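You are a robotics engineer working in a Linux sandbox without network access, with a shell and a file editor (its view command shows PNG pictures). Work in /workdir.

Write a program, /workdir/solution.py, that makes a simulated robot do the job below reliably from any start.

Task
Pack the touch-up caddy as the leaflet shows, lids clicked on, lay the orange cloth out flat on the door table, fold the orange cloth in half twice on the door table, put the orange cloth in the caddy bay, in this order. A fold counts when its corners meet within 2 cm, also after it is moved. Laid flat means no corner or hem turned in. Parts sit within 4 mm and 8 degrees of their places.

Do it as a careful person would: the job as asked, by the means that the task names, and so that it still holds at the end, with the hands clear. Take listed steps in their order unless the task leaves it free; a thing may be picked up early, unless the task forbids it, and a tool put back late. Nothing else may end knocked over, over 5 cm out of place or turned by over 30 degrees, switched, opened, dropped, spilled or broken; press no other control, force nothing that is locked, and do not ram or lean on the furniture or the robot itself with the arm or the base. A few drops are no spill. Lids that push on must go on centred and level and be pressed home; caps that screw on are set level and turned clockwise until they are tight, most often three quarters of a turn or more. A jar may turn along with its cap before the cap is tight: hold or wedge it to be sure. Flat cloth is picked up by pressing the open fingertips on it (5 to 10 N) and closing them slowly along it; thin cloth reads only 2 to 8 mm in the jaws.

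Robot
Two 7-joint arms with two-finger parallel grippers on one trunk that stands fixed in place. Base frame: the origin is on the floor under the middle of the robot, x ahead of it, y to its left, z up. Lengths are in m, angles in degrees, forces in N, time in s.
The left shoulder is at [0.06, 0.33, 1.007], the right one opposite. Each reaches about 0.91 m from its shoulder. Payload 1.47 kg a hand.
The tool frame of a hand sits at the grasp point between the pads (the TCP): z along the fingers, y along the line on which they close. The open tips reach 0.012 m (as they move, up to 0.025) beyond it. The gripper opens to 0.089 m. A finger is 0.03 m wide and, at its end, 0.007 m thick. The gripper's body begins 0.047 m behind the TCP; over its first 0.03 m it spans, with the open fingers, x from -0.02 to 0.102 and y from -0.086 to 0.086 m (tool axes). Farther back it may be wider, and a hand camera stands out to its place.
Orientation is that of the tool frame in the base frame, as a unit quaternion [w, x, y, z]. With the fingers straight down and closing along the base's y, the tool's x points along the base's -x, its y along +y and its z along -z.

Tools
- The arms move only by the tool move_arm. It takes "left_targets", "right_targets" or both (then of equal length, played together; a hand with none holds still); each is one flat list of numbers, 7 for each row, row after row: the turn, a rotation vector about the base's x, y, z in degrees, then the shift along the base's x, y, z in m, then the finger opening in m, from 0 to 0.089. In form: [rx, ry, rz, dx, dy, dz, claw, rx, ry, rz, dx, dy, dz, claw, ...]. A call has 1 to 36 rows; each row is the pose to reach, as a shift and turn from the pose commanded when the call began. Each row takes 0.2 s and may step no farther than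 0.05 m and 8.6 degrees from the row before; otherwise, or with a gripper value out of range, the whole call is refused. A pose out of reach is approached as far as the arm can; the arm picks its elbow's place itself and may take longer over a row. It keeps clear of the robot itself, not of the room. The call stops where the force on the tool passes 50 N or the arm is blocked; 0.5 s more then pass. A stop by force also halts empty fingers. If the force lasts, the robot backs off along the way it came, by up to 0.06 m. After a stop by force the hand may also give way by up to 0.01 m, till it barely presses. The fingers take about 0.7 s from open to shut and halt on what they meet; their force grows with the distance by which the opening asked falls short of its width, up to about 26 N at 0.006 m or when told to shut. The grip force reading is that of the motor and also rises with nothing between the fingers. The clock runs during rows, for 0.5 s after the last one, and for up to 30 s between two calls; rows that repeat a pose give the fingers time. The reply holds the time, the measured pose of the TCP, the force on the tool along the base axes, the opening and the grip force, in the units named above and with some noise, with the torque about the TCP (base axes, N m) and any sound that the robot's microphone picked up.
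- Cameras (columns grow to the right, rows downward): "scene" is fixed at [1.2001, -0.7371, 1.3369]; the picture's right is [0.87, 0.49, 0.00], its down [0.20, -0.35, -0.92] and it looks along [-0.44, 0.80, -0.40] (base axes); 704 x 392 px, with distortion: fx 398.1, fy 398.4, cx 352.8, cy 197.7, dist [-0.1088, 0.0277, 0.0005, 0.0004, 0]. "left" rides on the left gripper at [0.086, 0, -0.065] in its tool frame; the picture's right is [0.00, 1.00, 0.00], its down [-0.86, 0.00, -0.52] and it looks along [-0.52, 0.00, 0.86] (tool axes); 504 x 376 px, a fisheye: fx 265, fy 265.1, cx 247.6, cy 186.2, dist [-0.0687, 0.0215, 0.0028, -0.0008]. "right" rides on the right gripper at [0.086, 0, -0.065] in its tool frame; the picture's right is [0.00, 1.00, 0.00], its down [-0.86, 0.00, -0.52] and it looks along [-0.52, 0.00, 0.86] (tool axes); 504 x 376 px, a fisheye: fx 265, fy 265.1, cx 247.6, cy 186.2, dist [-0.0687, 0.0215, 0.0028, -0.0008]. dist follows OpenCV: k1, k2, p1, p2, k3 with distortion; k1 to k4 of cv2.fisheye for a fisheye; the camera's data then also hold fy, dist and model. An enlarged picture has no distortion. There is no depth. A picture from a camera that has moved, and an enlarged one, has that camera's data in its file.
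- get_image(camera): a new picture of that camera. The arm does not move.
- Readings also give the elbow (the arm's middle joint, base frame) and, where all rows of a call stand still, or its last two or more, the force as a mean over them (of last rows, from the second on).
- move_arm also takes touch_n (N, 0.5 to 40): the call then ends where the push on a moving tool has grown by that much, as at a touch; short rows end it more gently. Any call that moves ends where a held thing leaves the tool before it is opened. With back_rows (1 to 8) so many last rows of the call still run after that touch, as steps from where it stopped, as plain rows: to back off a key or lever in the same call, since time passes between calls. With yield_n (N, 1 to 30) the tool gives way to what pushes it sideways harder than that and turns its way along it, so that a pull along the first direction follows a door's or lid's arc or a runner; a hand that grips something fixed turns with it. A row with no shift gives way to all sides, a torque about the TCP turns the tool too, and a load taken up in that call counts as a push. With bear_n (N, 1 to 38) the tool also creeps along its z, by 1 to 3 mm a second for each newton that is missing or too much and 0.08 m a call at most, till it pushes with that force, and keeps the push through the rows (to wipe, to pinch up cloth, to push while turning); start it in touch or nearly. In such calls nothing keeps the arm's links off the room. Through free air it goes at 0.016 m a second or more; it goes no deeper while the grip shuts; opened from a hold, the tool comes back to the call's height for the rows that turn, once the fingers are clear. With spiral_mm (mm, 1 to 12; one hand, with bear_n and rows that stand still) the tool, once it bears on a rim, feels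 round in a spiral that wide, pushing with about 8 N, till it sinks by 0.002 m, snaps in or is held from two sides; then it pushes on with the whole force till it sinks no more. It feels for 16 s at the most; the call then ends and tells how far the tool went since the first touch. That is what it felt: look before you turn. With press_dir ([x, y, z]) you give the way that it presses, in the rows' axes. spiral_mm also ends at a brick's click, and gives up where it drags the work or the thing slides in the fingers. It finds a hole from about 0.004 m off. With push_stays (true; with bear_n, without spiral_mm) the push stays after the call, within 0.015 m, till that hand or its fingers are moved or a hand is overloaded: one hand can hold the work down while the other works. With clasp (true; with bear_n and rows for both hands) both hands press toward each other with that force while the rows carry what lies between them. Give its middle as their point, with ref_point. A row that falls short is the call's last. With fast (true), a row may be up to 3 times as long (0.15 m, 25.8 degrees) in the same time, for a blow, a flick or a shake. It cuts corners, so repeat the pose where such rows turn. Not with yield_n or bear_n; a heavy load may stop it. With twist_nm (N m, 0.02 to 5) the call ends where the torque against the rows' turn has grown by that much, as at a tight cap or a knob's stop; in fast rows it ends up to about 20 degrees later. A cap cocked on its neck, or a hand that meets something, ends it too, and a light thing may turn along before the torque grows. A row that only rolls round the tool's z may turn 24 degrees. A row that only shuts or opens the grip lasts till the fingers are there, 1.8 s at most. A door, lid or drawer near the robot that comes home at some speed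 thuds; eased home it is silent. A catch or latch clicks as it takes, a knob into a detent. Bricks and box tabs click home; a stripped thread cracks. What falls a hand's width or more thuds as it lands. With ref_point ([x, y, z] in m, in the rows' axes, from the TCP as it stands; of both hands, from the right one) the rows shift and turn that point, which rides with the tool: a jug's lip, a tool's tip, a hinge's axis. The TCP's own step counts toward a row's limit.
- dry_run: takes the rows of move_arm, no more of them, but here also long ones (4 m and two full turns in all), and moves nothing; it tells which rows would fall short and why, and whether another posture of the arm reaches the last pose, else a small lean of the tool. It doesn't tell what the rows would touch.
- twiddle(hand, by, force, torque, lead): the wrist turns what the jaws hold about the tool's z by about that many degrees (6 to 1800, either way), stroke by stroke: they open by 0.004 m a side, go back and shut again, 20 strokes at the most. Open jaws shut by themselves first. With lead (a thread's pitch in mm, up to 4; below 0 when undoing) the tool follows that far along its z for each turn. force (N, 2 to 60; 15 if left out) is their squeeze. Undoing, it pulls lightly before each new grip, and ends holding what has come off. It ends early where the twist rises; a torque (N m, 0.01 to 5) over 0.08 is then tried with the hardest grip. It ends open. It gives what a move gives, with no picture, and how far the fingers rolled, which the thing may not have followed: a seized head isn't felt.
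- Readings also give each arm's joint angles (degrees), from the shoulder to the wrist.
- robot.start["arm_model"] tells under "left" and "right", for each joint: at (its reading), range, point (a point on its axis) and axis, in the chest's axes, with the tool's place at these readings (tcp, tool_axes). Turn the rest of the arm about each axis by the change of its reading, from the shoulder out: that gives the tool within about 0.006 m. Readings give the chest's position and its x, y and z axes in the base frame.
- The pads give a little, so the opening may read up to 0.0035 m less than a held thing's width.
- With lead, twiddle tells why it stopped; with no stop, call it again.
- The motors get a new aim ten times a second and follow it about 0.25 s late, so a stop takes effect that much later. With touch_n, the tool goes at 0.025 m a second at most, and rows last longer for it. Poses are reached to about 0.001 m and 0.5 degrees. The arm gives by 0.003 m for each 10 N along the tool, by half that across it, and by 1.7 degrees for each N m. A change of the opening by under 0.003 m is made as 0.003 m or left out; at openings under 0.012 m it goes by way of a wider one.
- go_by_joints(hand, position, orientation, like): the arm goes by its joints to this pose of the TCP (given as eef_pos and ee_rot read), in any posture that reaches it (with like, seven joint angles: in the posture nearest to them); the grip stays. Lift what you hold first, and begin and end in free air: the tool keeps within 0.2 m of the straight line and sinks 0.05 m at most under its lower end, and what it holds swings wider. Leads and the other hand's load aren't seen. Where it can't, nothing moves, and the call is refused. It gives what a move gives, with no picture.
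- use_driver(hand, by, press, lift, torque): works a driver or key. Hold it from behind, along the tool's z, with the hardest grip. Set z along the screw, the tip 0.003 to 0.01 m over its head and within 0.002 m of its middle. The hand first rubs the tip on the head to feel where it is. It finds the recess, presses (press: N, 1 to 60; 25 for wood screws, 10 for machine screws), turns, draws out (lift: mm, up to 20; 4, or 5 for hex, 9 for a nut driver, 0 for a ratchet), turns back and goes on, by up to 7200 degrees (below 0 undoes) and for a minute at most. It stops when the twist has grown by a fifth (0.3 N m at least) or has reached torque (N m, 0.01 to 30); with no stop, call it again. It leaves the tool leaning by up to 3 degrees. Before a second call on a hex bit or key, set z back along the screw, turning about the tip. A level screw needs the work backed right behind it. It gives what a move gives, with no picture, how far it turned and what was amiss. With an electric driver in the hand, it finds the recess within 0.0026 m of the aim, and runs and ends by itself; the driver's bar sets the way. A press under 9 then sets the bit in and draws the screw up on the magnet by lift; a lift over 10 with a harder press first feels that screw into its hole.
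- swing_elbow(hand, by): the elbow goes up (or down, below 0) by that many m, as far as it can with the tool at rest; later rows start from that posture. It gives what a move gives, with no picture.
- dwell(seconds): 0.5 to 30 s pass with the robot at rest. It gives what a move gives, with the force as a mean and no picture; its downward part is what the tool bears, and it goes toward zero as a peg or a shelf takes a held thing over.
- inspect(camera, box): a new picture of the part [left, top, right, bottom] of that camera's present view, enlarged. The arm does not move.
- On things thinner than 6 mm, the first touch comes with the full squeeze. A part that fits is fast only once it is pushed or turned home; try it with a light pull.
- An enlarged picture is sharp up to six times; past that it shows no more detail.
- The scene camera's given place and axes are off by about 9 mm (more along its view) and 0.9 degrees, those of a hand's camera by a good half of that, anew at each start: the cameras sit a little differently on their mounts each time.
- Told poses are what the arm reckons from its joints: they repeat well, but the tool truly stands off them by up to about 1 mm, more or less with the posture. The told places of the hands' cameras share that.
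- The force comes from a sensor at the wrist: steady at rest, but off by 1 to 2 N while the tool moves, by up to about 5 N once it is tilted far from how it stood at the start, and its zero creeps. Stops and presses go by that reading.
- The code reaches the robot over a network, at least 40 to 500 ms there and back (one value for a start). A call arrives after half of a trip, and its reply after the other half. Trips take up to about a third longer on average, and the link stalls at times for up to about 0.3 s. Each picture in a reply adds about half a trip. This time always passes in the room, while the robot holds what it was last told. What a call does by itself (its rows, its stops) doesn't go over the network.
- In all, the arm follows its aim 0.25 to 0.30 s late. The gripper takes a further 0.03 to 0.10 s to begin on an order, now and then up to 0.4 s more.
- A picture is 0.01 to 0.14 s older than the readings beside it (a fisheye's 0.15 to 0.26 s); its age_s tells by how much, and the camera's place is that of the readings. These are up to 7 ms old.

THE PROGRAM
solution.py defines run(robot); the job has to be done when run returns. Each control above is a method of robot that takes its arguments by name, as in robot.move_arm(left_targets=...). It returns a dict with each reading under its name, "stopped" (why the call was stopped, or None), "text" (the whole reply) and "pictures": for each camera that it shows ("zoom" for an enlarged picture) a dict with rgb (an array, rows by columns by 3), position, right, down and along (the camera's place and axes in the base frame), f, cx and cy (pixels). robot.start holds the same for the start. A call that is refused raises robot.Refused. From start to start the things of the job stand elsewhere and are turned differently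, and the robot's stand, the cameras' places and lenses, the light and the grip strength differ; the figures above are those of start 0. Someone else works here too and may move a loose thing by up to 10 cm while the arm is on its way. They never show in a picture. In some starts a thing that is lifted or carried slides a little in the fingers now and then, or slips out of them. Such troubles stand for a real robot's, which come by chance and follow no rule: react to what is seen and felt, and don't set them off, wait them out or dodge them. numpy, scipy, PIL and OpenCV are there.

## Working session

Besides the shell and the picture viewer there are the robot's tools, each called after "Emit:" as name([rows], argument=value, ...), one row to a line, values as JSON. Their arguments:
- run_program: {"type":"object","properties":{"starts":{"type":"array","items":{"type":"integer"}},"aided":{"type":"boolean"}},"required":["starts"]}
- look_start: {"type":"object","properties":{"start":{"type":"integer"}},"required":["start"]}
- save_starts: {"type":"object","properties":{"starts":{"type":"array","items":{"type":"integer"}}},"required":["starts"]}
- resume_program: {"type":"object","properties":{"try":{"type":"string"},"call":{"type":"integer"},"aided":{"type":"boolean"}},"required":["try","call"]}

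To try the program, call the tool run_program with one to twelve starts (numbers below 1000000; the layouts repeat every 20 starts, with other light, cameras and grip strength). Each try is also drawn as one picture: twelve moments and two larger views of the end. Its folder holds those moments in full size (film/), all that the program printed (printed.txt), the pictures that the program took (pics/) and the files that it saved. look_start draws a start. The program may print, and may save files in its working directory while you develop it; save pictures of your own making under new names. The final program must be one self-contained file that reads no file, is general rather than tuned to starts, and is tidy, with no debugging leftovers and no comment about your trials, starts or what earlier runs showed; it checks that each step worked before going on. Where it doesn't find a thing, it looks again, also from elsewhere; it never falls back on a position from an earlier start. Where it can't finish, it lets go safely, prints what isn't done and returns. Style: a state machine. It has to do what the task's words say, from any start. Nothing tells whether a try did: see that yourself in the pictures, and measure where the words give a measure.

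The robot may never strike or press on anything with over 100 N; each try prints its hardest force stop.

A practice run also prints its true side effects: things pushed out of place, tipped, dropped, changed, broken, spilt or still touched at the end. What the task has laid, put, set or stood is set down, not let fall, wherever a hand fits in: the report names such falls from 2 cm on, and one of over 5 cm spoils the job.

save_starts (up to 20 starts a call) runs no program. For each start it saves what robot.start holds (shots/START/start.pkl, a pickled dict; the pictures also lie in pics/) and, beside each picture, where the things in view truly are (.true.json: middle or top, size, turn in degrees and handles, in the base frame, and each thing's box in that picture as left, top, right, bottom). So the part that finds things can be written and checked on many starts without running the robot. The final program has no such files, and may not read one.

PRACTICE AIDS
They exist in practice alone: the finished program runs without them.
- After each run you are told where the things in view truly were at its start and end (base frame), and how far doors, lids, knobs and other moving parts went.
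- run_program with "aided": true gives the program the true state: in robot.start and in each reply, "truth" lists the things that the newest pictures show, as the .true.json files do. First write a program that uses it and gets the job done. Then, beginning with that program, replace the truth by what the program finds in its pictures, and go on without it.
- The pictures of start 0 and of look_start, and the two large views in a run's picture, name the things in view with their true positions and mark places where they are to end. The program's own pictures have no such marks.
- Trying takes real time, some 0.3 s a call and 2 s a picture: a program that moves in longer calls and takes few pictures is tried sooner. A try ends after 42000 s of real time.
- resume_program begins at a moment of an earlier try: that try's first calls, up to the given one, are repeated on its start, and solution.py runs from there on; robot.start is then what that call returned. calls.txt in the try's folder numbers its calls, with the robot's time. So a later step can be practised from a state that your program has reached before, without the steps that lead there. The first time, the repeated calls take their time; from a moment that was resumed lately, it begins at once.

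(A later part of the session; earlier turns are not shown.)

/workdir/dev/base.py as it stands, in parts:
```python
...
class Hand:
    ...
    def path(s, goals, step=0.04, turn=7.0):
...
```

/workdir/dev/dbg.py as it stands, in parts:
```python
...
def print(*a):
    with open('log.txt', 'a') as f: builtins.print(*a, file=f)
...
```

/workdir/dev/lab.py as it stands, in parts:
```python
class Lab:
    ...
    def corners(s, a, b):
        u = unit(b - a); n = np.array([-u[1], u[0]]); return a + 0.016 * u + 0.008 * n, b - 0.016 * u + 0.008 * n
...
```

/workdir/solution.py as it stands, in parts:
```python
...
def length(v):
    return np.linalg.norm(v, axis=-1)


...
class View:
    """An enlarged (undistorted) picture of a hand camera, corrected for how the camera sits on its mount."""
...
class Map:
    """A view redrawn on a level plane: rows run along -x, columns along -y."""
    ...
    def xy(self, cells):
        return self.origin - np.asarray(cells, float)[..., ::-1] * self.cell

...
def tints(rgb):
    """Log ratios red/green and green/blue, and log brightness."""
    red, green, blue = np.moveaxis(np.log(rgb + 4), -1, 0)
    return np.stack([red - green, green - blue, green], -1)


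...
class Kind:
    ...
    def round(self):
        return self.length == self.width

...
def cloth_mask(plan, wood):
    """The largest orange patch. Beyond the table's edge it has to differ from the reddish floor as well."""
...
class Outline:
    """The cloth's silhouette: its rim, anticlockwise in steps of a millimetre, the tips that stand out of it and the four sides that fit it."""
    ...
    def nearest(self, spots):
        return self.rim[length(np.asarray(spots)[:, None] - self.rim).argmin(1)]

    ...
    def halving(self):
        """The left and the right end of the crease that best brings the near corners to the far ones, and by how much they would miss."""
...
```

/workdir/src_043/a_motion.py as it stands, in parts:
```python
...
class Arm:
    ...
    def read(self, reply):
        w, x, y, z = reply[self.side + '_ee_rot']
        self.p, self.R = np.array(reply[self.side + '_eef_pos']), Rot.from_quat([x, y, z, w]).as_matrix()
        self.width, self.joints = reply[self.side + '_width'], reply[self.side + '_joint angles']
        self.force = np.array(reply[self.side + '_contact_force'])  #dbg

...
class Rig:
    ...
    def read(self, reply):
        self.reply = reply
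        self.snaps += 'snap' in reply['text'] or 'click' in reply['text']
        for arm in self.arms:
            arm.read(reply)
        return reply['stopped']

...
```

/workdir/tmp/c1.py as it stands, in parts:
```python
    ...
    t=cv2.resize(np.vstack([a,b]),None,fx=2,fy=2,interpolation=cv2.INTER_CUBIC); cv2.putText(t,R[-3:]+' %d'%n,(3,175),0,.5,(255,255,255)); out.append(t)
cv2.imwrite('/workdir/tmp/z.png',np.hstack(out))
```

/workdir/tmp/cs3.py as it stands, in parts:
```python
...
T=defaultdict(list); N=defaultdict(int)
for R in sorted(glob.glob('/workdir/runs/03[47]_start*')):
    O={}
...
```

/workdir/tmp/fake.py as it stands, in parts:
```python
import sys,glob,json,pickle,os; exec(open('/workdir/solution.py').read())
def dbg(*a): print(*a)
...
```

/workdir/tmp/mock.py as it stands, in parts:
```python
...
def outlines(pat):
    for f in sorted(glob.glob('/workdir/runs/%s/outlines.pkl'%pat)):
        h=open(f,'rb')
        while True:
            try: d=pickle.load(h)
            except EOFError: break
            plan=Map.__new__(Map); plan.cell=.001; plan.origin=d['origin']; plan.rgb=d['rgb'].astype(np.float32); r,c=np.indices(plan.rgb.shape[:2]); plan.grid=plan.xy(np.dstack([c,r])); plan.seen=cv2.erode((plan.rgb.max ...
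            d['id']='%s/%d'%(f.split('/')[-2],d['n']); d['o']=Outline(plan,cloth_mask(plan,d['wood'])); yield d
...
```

```bash
cd /workdir; cat > tmp/fs.py <<'E'
"""pictures of a final run by state: fs.load(run dir) -> list of (time,state,file)"""
import glob,re,json,sys,os,numpy as np,cv2
sys.path.insert(0,'/workdir/tmp')
def load(d):
    ts=[float(l.split()[1]) for l in open(d+'/calls.txt') if l.strip().endswith('inspect')]
    fs=sorted(glob.glob(d+'/pics/*_zoom.png'),key=lambda f:int(os.path.basename(f).split('_')[0]))
    st=[(float(m.group(1)),m.group(2)) for m in re.finditer(r'^(\d+) s: (.*)$',open(d+'/printed.txt').read(),re.M)]
    assert len(ts)==len(fs),(len(ts),len(fs))
    out=[]
    for t,f in zip(ts,fs):
        k=max(i for i,(a,b) in enumerate(st) if a<t-0.9 or i==0)
        out.append((t,k,st[k][1],st[k+1][1] if k+1<len(st) else '',f))
    return out
def pic(f):
    j=json.load(open(f[:-4]+'.json')); j={k:np.array(v) if isinstance(v,list) else v for k,v in j.items()}
    j['rgb']=cv2.imread(f)[...,::-1].copy(); return j
if __name__=='__main__':
    for r in load(sys.argv[1])[-int(sys.argv[2]):]: print(r[0],r[2],'->',r[3],os.path.basename(r[4]))
E
python tmp/fs.py runs/043_start1019 20; cat runs/043_start1019/pics/594_zoom.json | cut -c1-900; sed -n 110,150p src/b_vis.py; cat src/z_dbg.py | head -60
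```

```text
970.7 look at cloth -> lay from both hands 530_zoom.png
971.2 lay from both hands -> look at cloth 531_zoom.png
998.7 look at cloth -> brush corners 541_zoom.png
999.2 brush corners -> look at cloth 542_zoom.png
1020.0 look at cloth -> fold first 550_zoom.png
1020.4 look at cloth -> fold first 551_zoom.png
1049.9 check first fold -> fold second 559_zoom.png
1050.4 check first fold -> fold second 560_zoom.png
1050.9 check first fold -> fold second 561_zoom.png
1072.7 fold second -> check second fold 569_zoom.png
1077.0 fold second -> check second fold 571_zoom.png
1090.5 check second fold -> find bay 577_zoom.png
1090.9 check second fold -> find bay 578_zoom.png
1095.2 find bay -> take folded 581_zoom.png
1096.2 take folded -> stow 582_zoom.png
1126.5 check bay -> bring back 592_zoom.png
1128.9 check bay -> bring back 594_zoom.png
1129.3 check bay -> bring back 595_zoom.png
1133.4 check -> slide 597_zoom.png
1147.7 check -> withdraw 603_zoom.png
{"position": [0.5213, 0.6823, 1.3606], "right": [-0.0002, -1.0, 0.0025], "down": [-0.996, 0.0004, 0.0889], "along": [-0.0889, -0.0025, -0.996], "f": 259.5, "cx": 254.4, "cy": 339.8, "age_s": 0.221}
        x, y = np.moveaxis(turned(offsets, -yaw), -1, 0)
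        dark = (np.hypot(x, wrap(y, PITCH)) < 0.018) | (np.hypot(x, y - MARKER_Y) < 0.008)
        area = (abs(x) < 0.023) & (abs(y) < 0.104)
        pattern = np.where(area, dark[area].mean() - dark, 0).astype(np.float32)
        weights = area.astype(np.float32) / area.sum()
        spread = cv2.filter2D(light ** 2, -1, weights) - cv2.filter2D(light, -1, weights) ** 2
        match = cv2.filter2D(light, -1, pattern / area.sum()) / np.sqrt(np.maximum(spread, 0.01)) / pattern[area].std()
        if match.max() > best[0]:
            best = match.max(), np.array([*plan.grid.reshape(-1, 2)[match.argmax()], yaw])
    return best[1]


def find_edges(view, rims, pose, z, reach):
    """Pixels of the strongest edges across the rims (rows of point and normal), and which of them were found."""
    steps = np.arange(-reach, reach, 0.0001)
    points = at(placed(pose, rims[:, None, :2] + steps[:, None] * rims[:, None, 2:]), z)
    colours = view.colours(points)
    strength = length(gaussian_filter1d(colours, 3, axis=1, order=1))
    best = strength.argmax(1)
    found = (best > 0) & (best < len(steps) - 1) & (strength.max(1) > 0.6) & (colours.max(2).min(1) > 0)
    return view.pixels(points[np.arange(len(best)), best]), found


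def fit_rims(pictures, mount, rims, pose, z, reaches, free_mount=False):
    """Fits the pose of rims at height z, and on request the camera's mount, to the pictures. Also gives the share of the rims that agree."""
    spread = np.repeat([0.004, 0.008], 3)

    def views(guess):
        return [View(picture, guess[3:] * spread if free_mount else mount) for picture in pictures]

    def misses(guess):
        gaps = [((turned(view.points(pixels, z) - guess[:2], -guess[2]) - rims[:, :2]) * rims[:, 2:]).sum(1)[found]
                for view, (pixels, found) in zip(views(guess), edges)]
        return np.concatenate([*gaps, 0.0003 * guess[3:], [1e-5 * (guess[2] - pose[2])]]) / 0.0003

    fitted = np.r_[pose, mount / spread] if free_mount else np.array(pose, float)
    for reach in reaches:
        edges = [find_edges(view, rims, fitted[:3], z, reach) for view in views(fitted)]
        fitted = least_squares(misses, fitted, loss='cauchy', f_scale=reach / 0.001, x_scale='jac', max_nfev=40).x
    agreeing = (abs(misses(fitted)) < 2.5).sum() / len(rims) / len(pictures)
    return fitted[:3], fitted[3:] * spread if free_mount else mount, agreeing


import builtins, pickle
from itertools import combinations
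np.set_printoptions(precision=3, suppress=True, linewidth=220)
DBG = dict(n=0, stop=None, state='')
def dbg(*a):
    with open('log.txt', 'a') as f: builtins.print(*a, file=f)
def tru(things):
    d = {}
    for t in things or []: d.setdefault(t['name'], t)
    return d
def true_near(things, xy):
    c = [t for t in things or [] if 'centre' in t and 'yaw' in t]
    t = min(c, key=lambda t: np.linalg.norm(np.array(t['centre'][:2]) - xy[:2]), default=None)
    return t and (t['centre'], t['yaw'], t.get('tilt'))
def heard(rig): return [l.replace('the force on the tool changed by as much as was asked; ', 'TOUCH').replace("the commanded pose now lies on the row's line, as far along as the tool got", '').replace('stopped in ', '') for l in rig.reply['text'].split('\n') if not l.startswith(('left_', 'right_', 'time', 'chest', 'left joints', 'right joints', 'hardest', 'stops so'))][:3]
def dbg_move(rig, part, options):
    miss = {a.side: ((a.p - t[-1][0]) * 1e3).round() for a, t in part.items()}
    with open('joints.txt', 'a') as f: builtins.print(rig.reply['time_s'], DBG['state'], *[(a.side[0], a.p, np.round(a.joints).astype(int).tolist()) for a in part], heard(rig) or '', file=f)
    if 'touch_n' not in options and 'bear_n' not in options and (rig.reply['stopped'] or max(length(m) for m in miss.values()) > 5): dbg('  !move', rig.reply['time_s'], miss, str(heard(rig))[:400])
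def dbg_save(im, tag):
    im = np.ascontiguousarray(im); cv2.putText(im, '%s %s' % (DBG.get('k', ''), tag), (5, im.shape[0] - 8), 0, 0.7, (255, 255, 255)); cv2.imwrite('see%02d.png' % DBG['n'], im); DBG['n'] += 1
def dbg_cloth(s):
    o = s.outline; c = tru(s.eye.truth).get('orange cloth'); C = np.array(c['own_corners']) if c else np.zeros((4, 3))
    dbg('SEE', DBG['n'], DBG['state'], s.last, 't', s.rig.reply['time_s'], 'share %.3f' % o.share, 'sides', (o.sides * 1e3).round(), 'gaps', (o.gaps * 1e3).round(), c and c['lies_open'], 'd', (np.array([length(a - b) for a, b in combinations(C, 2)]) * 1e3).round(), 'z', (C[:, 2] * 1e3 - 880).round())
    im = np.clip(o.plan.rgb, 0, 255).astype(np.uint8)[..., ::-1].copy()
    for t in o.tips: cv2.putText(im, '%d' % t.angle, tuple(o.plan.cells(t.xy).astype(int).tolist()), 0, 0.4, (255, 255, 255))
    for k, q in enumerate(C): cv2.circle(im, tuple(o.plan.cells(q).astype(int).tolist()), 2, (255, 0, 0), -1); cv2.putText(im, 'abcd'[k], tuple((o.plan.cells(q + 0.012 * at(unit(o.middle - q[:2]), 0)) + (-4, 4)).astype(int).tolist()), 0, 0.45, (255, 60, 0))
    with open('outlines.pkl', 'ab') as f: pickle.dump(dict(n=DBG['n'], rgb=o.plan.rgb.astype(np.uint8), origin=o.plan.origin, wood=s.job.wood, C=C, last=s.last), f)
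    big = np.full((430, 500, 3), 60, np.uint8); h, w = min(im.shape[0], 430), min(im.shape[1], 500); big[(430 - h) // 2:(430 - h) // 2 + h, (500 - w) // 2:(500 - w) // 2 + w] = im[:h, :w]
    dbg_save(big, '%s %s' % (DBG['state'][:11], s.last or ''))
def dbg_shot(s, tag, xy, half=0.19, z=0.98):
    cam = DBG['scene']; d = (at(xy, z) - cam['position']) @ np.stack([cam['right'], cam['down'], cam['along']], 1); u = np.array([cam['cx'], cam['cy']]) + cam['f'] * d[:2] / d[2]; h = cam['f'] * half / d[2]
    try: r = s.rig.robot.inspect(camera='scene', box=[int(v) for v in (*np.clip(u - (h, 0.86 * h), 0, (660, 350)), *np.clip(u + (h, 0.86 * h), 40, (704, 392)))])
    except Exception as e: return dbg('no shot', e)
    c = tru(r.get('truth')).get('orange cloth'); dbg('SHOT', DBG['n'], tag, s.left.width, s.right.width, c and c['own_corners']); dbg_save(cv2.resize(r['pictures']['zoom']['rgb'][..., ::-1], (500, 430)), tag)
def dbg_stand(s, pose):
    t = tru(s.eye.truth).get('leaflet'); dbg('stand', pose, round(spot_stand.score, 2), t and (t['centre'], t['yaw']))
def dbg_state(job, state):
    DBG['state'] = state.__name__
    if state.__self__ is not job.packing: dbg('>', state.__name__, job.rig.reply['time_s'])
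    dbg_hook(job, state)
def dbg_begin(job, state):
    robot = job.rig.robot; pics = robot.start.setdefault('pictures', {})
    for cam in ('left', 'scene'):
        if cam not in pics: pics.update(robot.get_image(camera=cam)['pictures'])
    DBG['scene'] = pics['scene']
    return dbg_first(job, state)
def dbg_hook(job, state): pass
def dbg_first(job, state): return state
def dbg_views(s, views, kind, colour, xy):
    with open('views.pkl', 'ab') as f: pickle.dump(dict(pics=[v.picture for v in views], kind=kind.name, colour=colour, xy=xy, things=s.eye.truth, mount=s.eye.mount, rack=s.job.rack, wood=s.job.wood, known=[(p.kind.name, p.colour, p.cloud()) for p in s.known()]), f)
def dbg_carry(s, route): return route
def dbg_near(s, tag):
    ims = []
    for arm in s.rig.arms:
        r = s.rig.robot.inspect(camera=arm.side, box=[98, 80, 398, 304]); ims.append(cv2.resize(r['pictures']['zoom']['rgb'][..., ::-1], (288, 215)))
        if arm is s.left: c = tru(r.get('truth')).get('orange cloth')
    dbg('NEAR', DBG['n'], tag, c and c['own_corners']); dbg_save(np.pad(np.vstack(ims), ((0, 0), (106, 106), (0, 0))), tag)
```

```bash
cd /workdir; cat > tmp/fo.py <<'E'
"""outlines of a final run: fo.outlines(run dir) -> list of dict(t,state,next,outline)"""
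import sys,os,numpy as np,cv2,pickle,importlib.util
sys.path.insert(0,'/workdir/tmp')
import fs
def mod(path):
    sp=importlib.util.spec_from_file_location('sol',path); m=importlib.util.module_from_spec(sp); sys.modules['sol']=m; sp.loader.exec_module(m); return m
S=mod('/workdir/solution.py')
def plans(d):
    """the fine Map of each look at the cloth"""
    c='/workdir/tmp/cache_%s.pkl'%os.path.basename(d)
    if os.path.exists(c): return pickle.load(open(c,'rb'))
    L=fs.load(d); out=[]; wood=None
    import re
    st=[(float(m.group(1)),m.group(2)) for m in re.finditer(r'^(\d+) s: (.*)$',open(d+'/printed.txt').read(),re.M)]
    for i,(t,k,s,n,f) in enumerate(L[:-1]):
        p=fs.pic(f)
        if s not in('look at cloth','check first fold','check second fold','check bay','find heap'): continue
        if abs(p['position'][2]-1.36)>.01 or L[i+1][0]-t>1.2: continue
        q=fs.pic(L[i+1][4])
        if np.abs(q['position']-p['position']).max()>.002 or q['f']<p['f']*1.02 or p['f']>300: continue
        y=p['position'][1]; z={'check second fold':.884,'check bay':.889}.get(s,.88)
        plan=S.Map(S.View(p,np.zeros(6)),(0.65,y),0.34,z,0.003)
        if wood is None: wood=WOOD(d,L)
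        mask=S.cloth_mask(plan,wood)
        if mask.sum()<10: continue
        low,high=plan.grid[mask>0].min(0),plan.grid[mask>0].max(0); middle,half=(low+high)/2,(high-low)/2+.025
        plan=S.Map(S.View(q,np.zeros(6)),middle,half,z)
        out.append(dict(t=t,state=s,next=n,rgb=plan.rgb.astype(np.uint8),seen=plan.seen,origin=plan.origin,wood=wood,file=L[i+1][4],z=z))
    pickle.dump(out,open(c,'wb')); return out
def WOOD(d,L):
    for t,k,s,n,f in L:
        if s=='find caddy': last=f
    p=fs.pic(last); v=S.View(p,np.zeros(6))
    import re
    yc=round((p['position'][1]-.18)*20)/20
    pl=S.Map(v,(0.655,yc+.18),(.06,.1),.904)
    return np.median(S.tints(pl.rgb)[pl.seen].reshape(-1,3),0)
def outline(r):
    pl=S.Map.__new__(S.Map); pl.cell=.001; pl.origin=r['origin']; pl.rgb=r['rgb'].astype(np.float32); pl.seen=r['seen']
    rows,cols=np.indices(pl.rgb.shape[:2]); pl.grid=pl.xy(np.dstack([cols,rows]))
    o=S.Outline(pl,S.cloth_mask(pl,r['wood'])); o.plan=pl; return o
def tile(r,o,w=400,h=400,tag=''):
    im=r['rgb'][...,::-1].copy(); big=np.full((h,w,3),60,np.uint8); a,b=min(im.shape[0],h),min(im.shape[1],w)
    i,j=(im.shape[0]-a)//2,(im.shape[1]-b)//2
    big[(h-a)//2:(h-a)//2+a,(w-b)//2:(w-b)//2+b]=im[i:i+a,j:j+b]
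    cv2.putText(big,tag,(3,h-6),0,.55,(255,255,255)); return big
def sheet(ims,cols,out='/workdir/tmp/z.png',scale=1):
    ims=ims+[np.zeros_like(ims[0])]*(-len(ims)%cols)
    W=np.vstack([np.hstack(ims[i:i+cols]) for i in range(0,len(ims),cols)]); cv2.imwrite(out,cv2.resize(W,None,fx=scale,fy=scale,interpolation=cv2.INTER_AREA))
def line(i,r,o):
    k=(o.corners@(1,1)).argmax(); g=np.roll(o.gaps,-k)*1e3; tips=o.nearest(o.corners); sd=S.length(tips-np.roll(tips,1,0))
    return '%2d %4d sh %.3f FL/NL/NR/FR %2d %2d %2d %2d minside %3d miss %2d -> %s'%(i,r['t'],o.share,*g,sd.min()*1e3,o.halving()[2]*1e3,r['next'].replace('lay from both hands','both'))
if __name__=='__main__':
    d='/workdir/runs/'+sys.argv[1]; R=plans(d); a,b=(int(sys.argv[2]),int(sys.argv[3])) if len(sys.argv)>2 else (0,len(R)); ims=[]
    for i,r in enumerate(R):
        if a<=i<b:
            o=outline(r)
            try: print(line(i,r,o))
            except Exception as e: print(i,r['t'],o.share,r['next'])
            ims.append(tile(r,o,tag='%d %s'%(i,r['next'][:12])))
    sheet(ims,6 if len(ims)>12 else 4,scale=.75 if len(ims)>12 else 1)
E
grep -n "wood =" src/*.py; python tmp/fo.py 043_start1017 0 24
```

```text
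src/f_pack.py:89:        self.job.wood = wood_tint(view, rack)
src/h_job.py:11:        self.rack = self.wood = None   # pose of the caddy's rack; tints of its bare wood
 0  297 sh 0.292 FL/NL/NR/FR 23 24 15 17 minside 112 miss 26 -> find heap
 1  323 sh 0.392 FL/NL/NR/FR 84 21  8 25 minside 118 miss 69 -> park
 2  351 sh 0.386 FL/NL/NR/FR 12 15 22 11 minside 122 miss 53 -> lay anew
 3  378 sh 0.596 FL/NL/NR/FR 15 14 25 62 minside 137 miss 27 -> both
 4  402 sh 0.482 FL/NL/NR/FR  9 40 55 121 minside  68 miss 71 -> both
 5  429 sh 0.434 FL/NL/NR/FR  6 27 22 40 minside 102 miss 74 -> lay anew
 6  455 sh 0.491 FL/NL/NR/FR 39 42 15 46 minside 106 miss 45 -> both
 7  471 sh 0.504 FL/NL/NR/FR 32 49 15 45 minside 119 miss 56 -> lay anew
 8  497 sh 0.410 FL/NL/NR/FR 57 15 22  6 minside  83 miss 46 -> both
 9  523 sh 0.519 FL/NL/NR/FR 141 15 15 148 minside 127 miss 112 -> both
10  550 sh 0.907 FL/NL/NR/FR 15 14 13 15 minside 262 miss 19 -> both
11  578 sh 0.946 FL/NL/NR/FR 17  8 18 15 minside 253 miss  8 -> both
12  607 sh 0.868 FL/NL/NR/FR 13  3  7 21 minside 226 miss 34 -> both
13  638 sh 0.939 FL/NL/NR/FR  7 23  5  8 minside 255 miss 40 -> both
14  668 sh 1.008 FL/NL/NR/FR  7 13  6  4 minside 296 miss 11 -> brush corners
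15  682 sh 1.015 FL/NL/NR/FR  6  9  6  3 minside 297 miss  5 -> fold first
16  713 sh 0.515 FL/NL/NR/FR  9  5  2 14 minside 140 miss 10 -> look at cloth
17  715 sh 0.515 FL/NL/NR/FR  9  6  2 15 minside 140 miss 10 -> both
18  746 sh 0.750 FL/NL/NR/FR 30 46 15  1 minside 143 miss 13 -> both
19  773 sh 0.729 FL/NL/NR/FR 27 21 20 20 minside 215 miss 39 -> both
20  798 sh 0.986 FL/NL/NR/FR  6  5 12  4 minside 285 miss  8 -> both
21  825 sh 1.022 FL/NL/NR/FR  6  2 21  3 minside 292 miss 16 -> brush corners
22  838 sh 1.019 FL/NL/NR/FR  6  3 25  3 minside 287 miss 19 -> both
23  868 sh 1.022 FL/NL/NR/FR  5  5  3 13 minside 297 miss 10 -> lay anew
```

View /workdir/tmp/z.png

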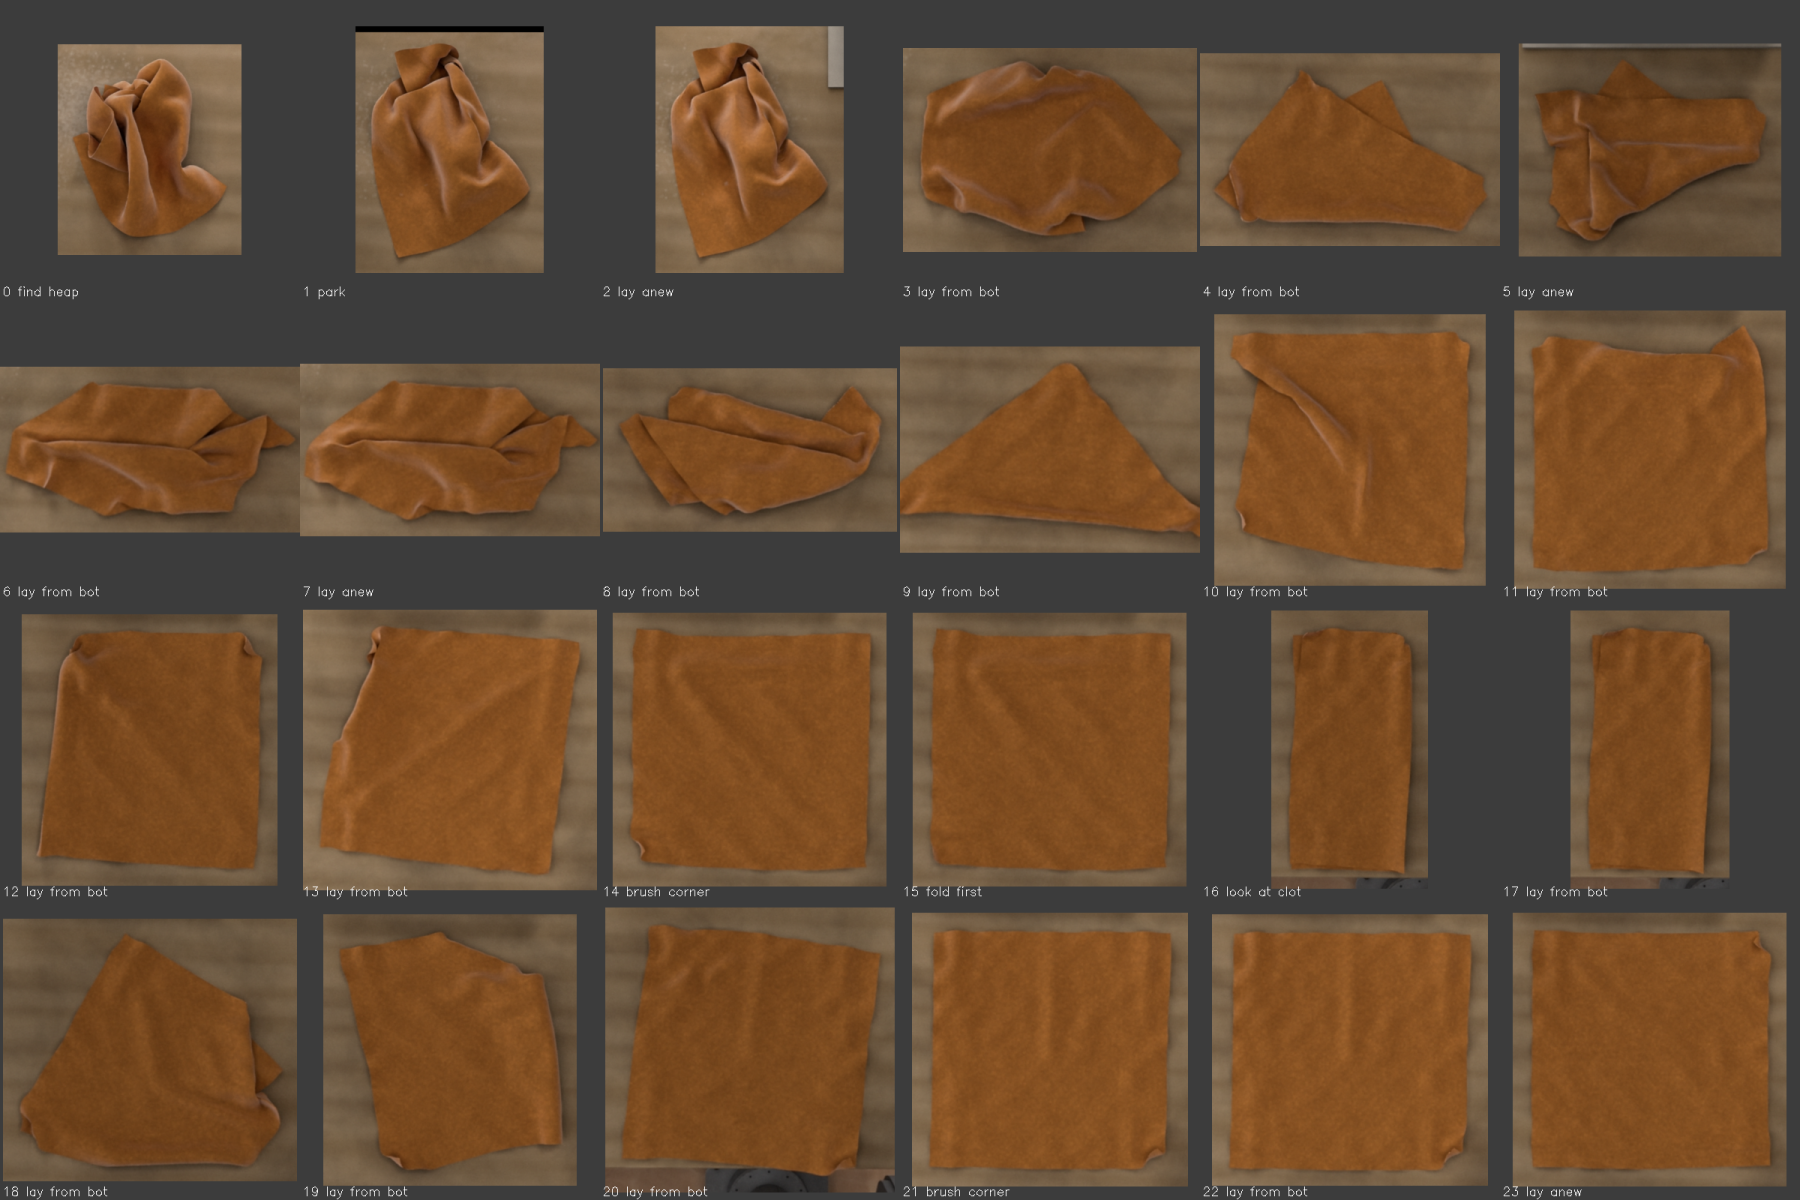

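```bash
cd /workdir; grep -n -A6 "def wood_tint" src/*.py; python tmp/fo.py 043_start1017 24 60 ; cp tmp/z.png tmp/z2.png; python tmp/fo.py 043_start1017 0 24 >/dev/null
```

```text
src/c_parts.py:70:def wood_tint(view, rack):
src/c_parts.py-71-    spots = np.array([[(x, y) for x in np.linspace(-0.22, 0.05, 40)] for y in np.linspace(-0.14, 0.14, 40)])
src/c_parts.py-72-    colours = view.colours(at(placed(rack, spots), BAY_FLOOR)).reshape(-1, 3)
src/c_parts.py-73-    return np.median(tints(colours[colours[:, 0] > 30]), 0)
src/c_parts.py-74-
src/c_parts.py-75-
src/c_parts.py-76-def likeness(rgb, wood, colour, shades=SHADES):
24  893 sh 0.286 FL/NL/NR/FR 15  8 52 31 minside  48 miss 14 -> both
25  919 sh 0.340 FL/NL/NR/FR 26  0 15 112 minside  36 miss 103 -> both
26  947 sh 0.659 FL/NL/NR/FR 15 14 13 17 minside 219 miss 21 -> both
27  973 sh 0.580 FL/NL/NR/FR 61 164  4 15 minside 197 miss 134 -> both
28 1001 sh 0.805 FL/NL/NR/FR 34  4  6 10 minside 223 miss 24 -> both
29 1029 sh 0.781 FL/NL/NR/FR  4 28 10 15 minside 242 miss 22 -> both
30 1058 sh 0.882 FL/NL/NR/FR 33  8 18  8 minside 253 miss 11 -> both
31 1088 sh 0.959 FL/NL/NR/FR 15 23  5  7 minside 265 miss 13 -> brush corners
32 1108 sh 0.969 FL/NL/NR/FR 15 24  5  7 minside 269 miss 14 -> both
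33 1137 sh 1.003 FL/NL/NR/FR  4  3 21  5 minside 292 miss 21 -> brush corners
34 1150 sh 1.002 FL/NL/NR/FR  4  4 25  5 minside 291 miss 24 -> both
35 1177 sh 0.986 FL/NL/NR/FR  5  9  3 25 minside 287 miss 21 -> brush corners
36 1192 sh 0.987 FL/NL/NR/FR  5  8  3 26 minside 288 miss 21 -> both
37 1223 sh 0.990 FL/NL/NR/FR 25  6  5  7 minside 284 miss 26 -> both
38 1252 sh 1.003 FL/NL/NR/FR  8 23  3  7 minside 282 miss 14 -> brush corners
39 1272 sh 1.006 FL/NL/NR/FR  4 18  4  7 minside 286 miss 13 -> both
40 1302 sh 0.991 FL/NL/NR/FR 17  6 17  5 minside 282 miss 29 -> brush corners
41 1317 sh 0.990 FL/NL/NR/FR 17  5 21  5 minside 282 miss 31 -> lay anew
42 1343 sh 0.403 FL/NL/NR/FR 22 88 30 34 minside  70 miss 53 -> both
43 1370 sh 0.358 FL/NL/NR/FR 108 15 18 123 minside  22 miss 84 -> both
44 1385 sh 0.353 FL/NL/NR/FR 105 15 15 119 minside  84 miss 86 -> lay anew
45 1411 sh 0.298 FL/NL/NR/FR 62 21 78 15 minside  42 miss 69 -> both
46 1439 sh 0.435 FL/NL/NR/FR 25 16 15 124 minside 119 miss 115 -> both
47 1468 sh 0.859 FL/NL/NR/FR 29  9 17 23 minside 238 miss  9 -> both
48 1499 sh 0.914 FL/NL/NR/FR 18 19 31 12 minside 266 miss 28 -> both
49 1527 sh 0.990 FL/NL/NR/FR 11 15 12 30 minside 274 miss 20 -> brush corners
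50 1553 sh 0.995 FL/NL/NR/FR 11  9  8 30 minside 280 miss 25 -> both
51 1584 sh 0.963 FL/NL/NR/FR 28 10 11 11 minside 263 miss 40 -> brush corners
52 1604 sh 0.963 FL/NL/NR/FR 28 10 12 11 minside 264 miss 40 -> give up
```

View /workdir/tmp/z2.png

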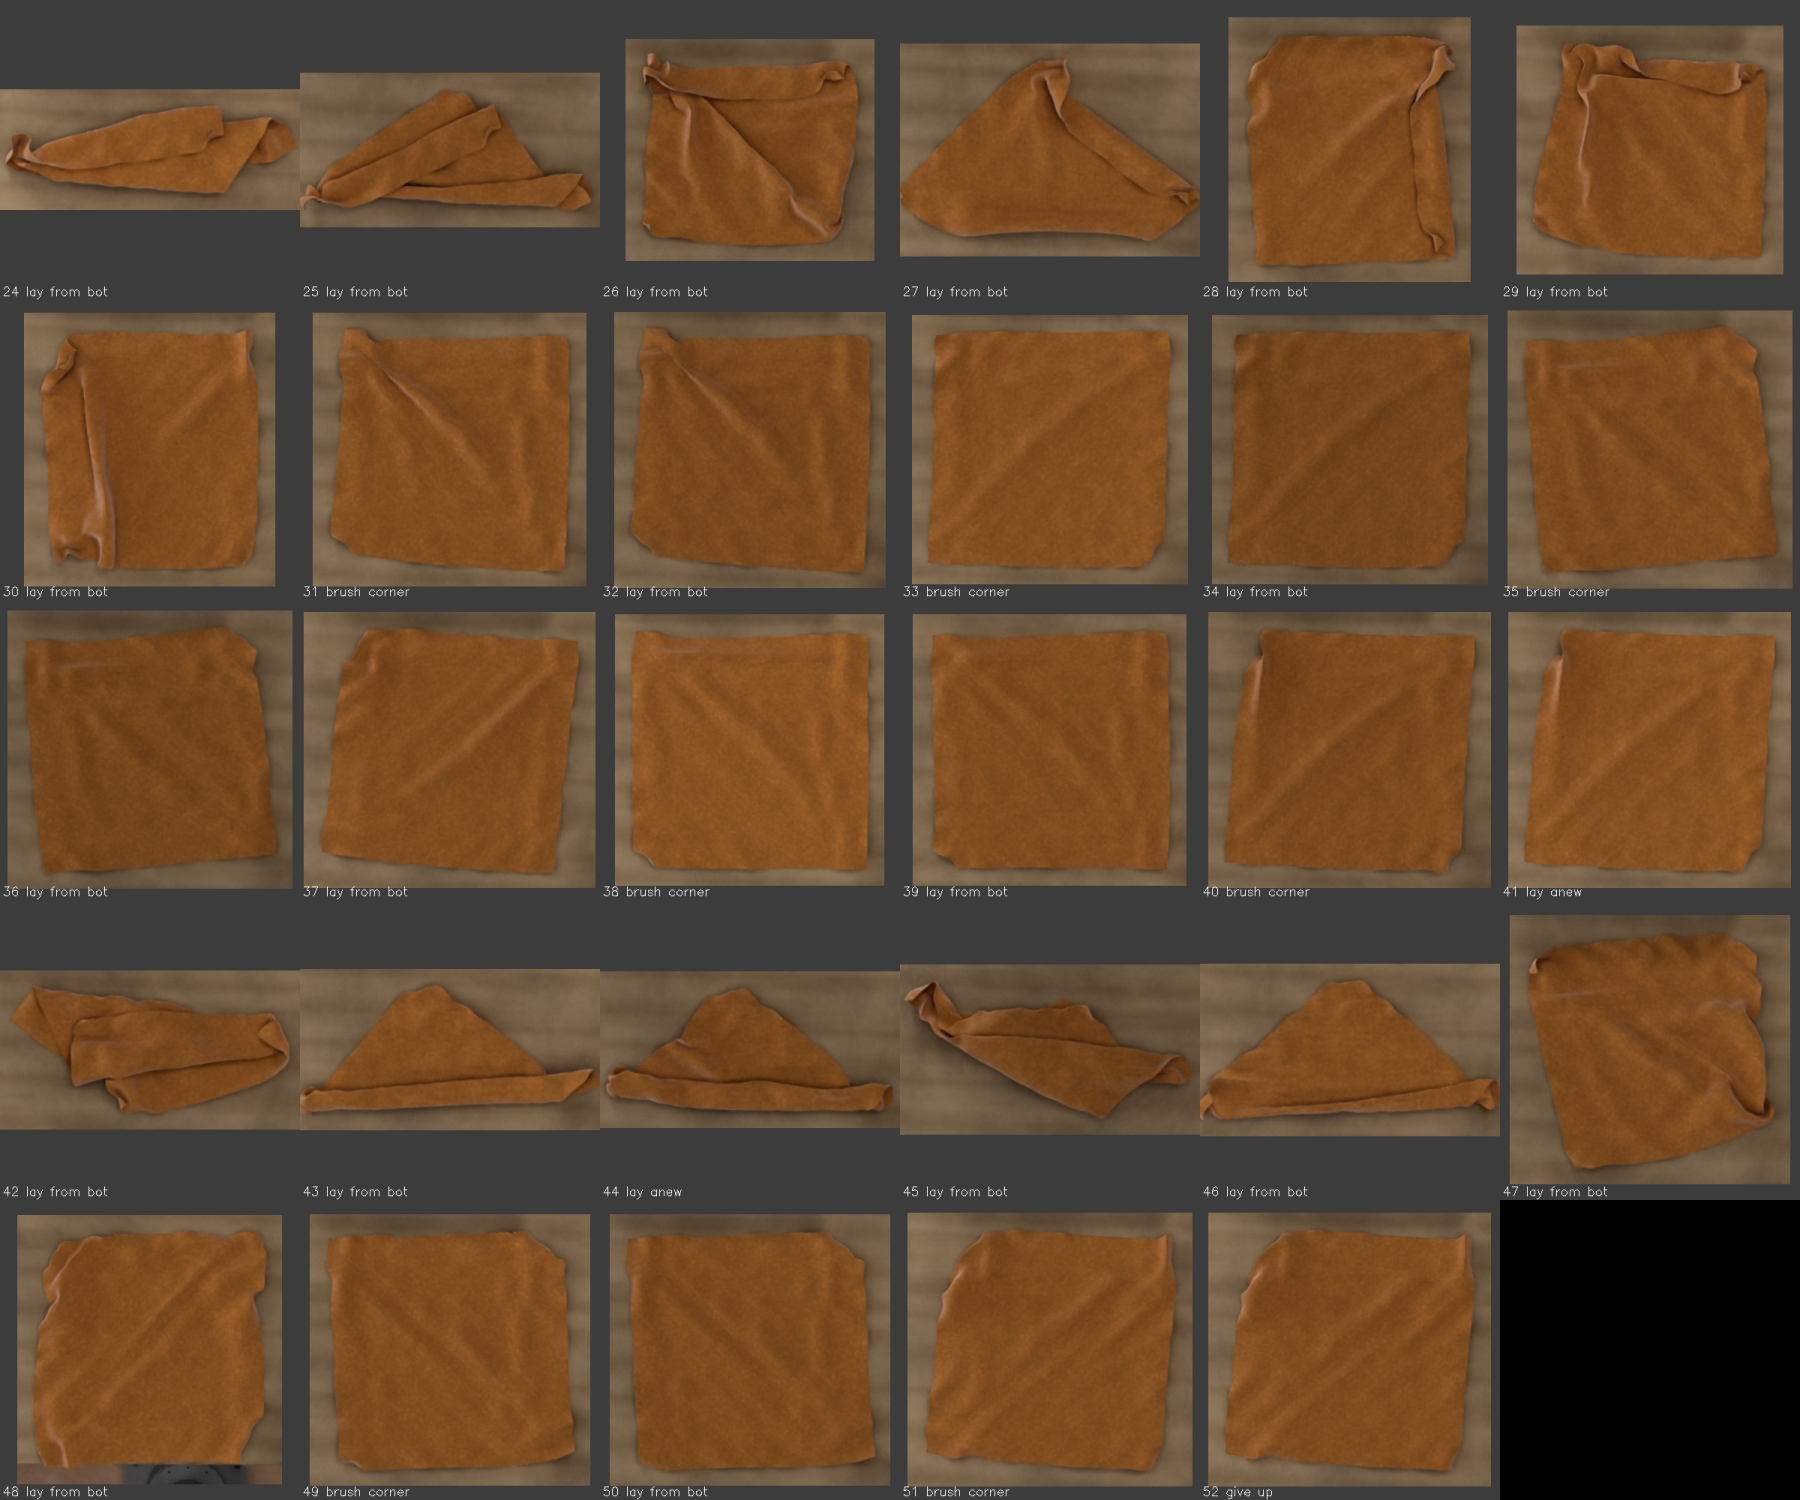

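```bash
cd /workdir; cat > tmp/ff.py <<'E'
import sys,glob; sys.path.insert(0,'/workdir/tmp')
from fo import *
ims=[]
for d in sorted(glob.glob('/workdir/runs/'+sys.argv[1])):
    R=plans(d)
    for i,r in enumerate(R):
        if r['state']==sys.argv[2] or r['next']==sys.argv[2]=='fold first':
            o=outline(r); k=(o.corners@(1,1)).argmax()
            print(d[-4:],line(i,r,o),np.roll(o.sides*1e3,-k).round())
            w,h=int(sys.argv[3]),int(sys.argv[4]); s=float(sys.argv[5])
            ims.append(cv2.resize(tile(r,o,w,h,'%s/%d %s'%(d[-4:],i,r['next'][:4])),None,fx=s,fy=s,interpolation=cv2.INTER_CUBIC))
sheet(ims,int(sys.argv[6]))
E
python tmp/ff.py '043_*' 'check first fold' 210 370 1.35 6
```

```text
1001  7  455 sh 0.522 FL/NL/NR/FR  1  7  2  3 minside 152 miss  2 -> fold second [156. 317. 160. 313.]
1004 13  728 sh 0.519 FL/NL/NR/FR  5  6  0  1 minside 151 miss  3 -> fold second [156. 315. 157. 319.]
1006  8  817 sh 0.495 FL/NL/NR/FR  6  5  2  0 minside 147 miss  2 -> fold second [154. 310. 152. 307.]
1009 10  590 sh 0.554 FL/NL/NR/FR  6  3  3  1 minside 156 miss  2 -> fold second [163. 326. 161. 327.]
1010 14  803 sh 0.481 FL/NL/NR/FR  2  4  1  6 minside 129 miss 11 -> look at cloth [132. 315. 159. 312.]
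1010 31 1277 sh 0.506 FL/NL/NR/FR  4  5  0  1 minside 150 miss  0 -> fold second [155. 312. 155. 311.]
1011 10  621 sh 0.508 FL/NL/NR/FR 12  7  2  0 minside 144 miss  3 -> look at cloth [156. 316. 153. 312.]
1011 20  870 sh 0.520 FL/NL/NR/FR  2  3  2  3 minside 154 miss  2 -> fold second [155. 313. 158. 310.]
1011 47 1604 sh 0.510 FL/NL/NR/FR  4  6  0  3 minside 144 miss  6 -> fold second [159. 320. 150. 313.]
1012 10  622 sh 0.506 FL/NL/NR/FR  7 12  1  2 minside 141 miss  5 -> look at cloth [154. 320. 153. 311.]
1012 26  992 sh 0.507 FL/NL/NR/FR  5  5  3  1 minside 147 miss  1 -> fold second [153. 312. 158. 311.]
1013 10  642 sh 0.502 FL/NL/NR/FR  2  3  0  2 minside 148 miss  3 -> fold second [156. 311. 152. 312.]
1015 11  659 sh 0.531 FL/NL/NR/FR  7  3  2  1 minside 151 miss  3 -> fold second [160. 322. 156. 319.]
1016 15  782 sh 0.534 FL/NL/NR/FR  5  5  2  0 minside 153 miss  0 -> fold second [159. 325. 158. 318.]
1017 16  713 sh 0.515 FL/NL/NR/FR  9  5  2 14 minside 140 miss 10 -> look at cloth [154. 318. 158. 316.]
1019 13  846 sh 0.495 FL/NL/NR/FR  3 13  4  2 minside 146 miss  6 -> look at cloth [155. 309. 152. 311.]
1019 21 1049 sh 0.494 FL/NL/NR/FR  9  7  2  3 minside 145 miss  3 -> fold second [154. 310. 150. 309.]
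```

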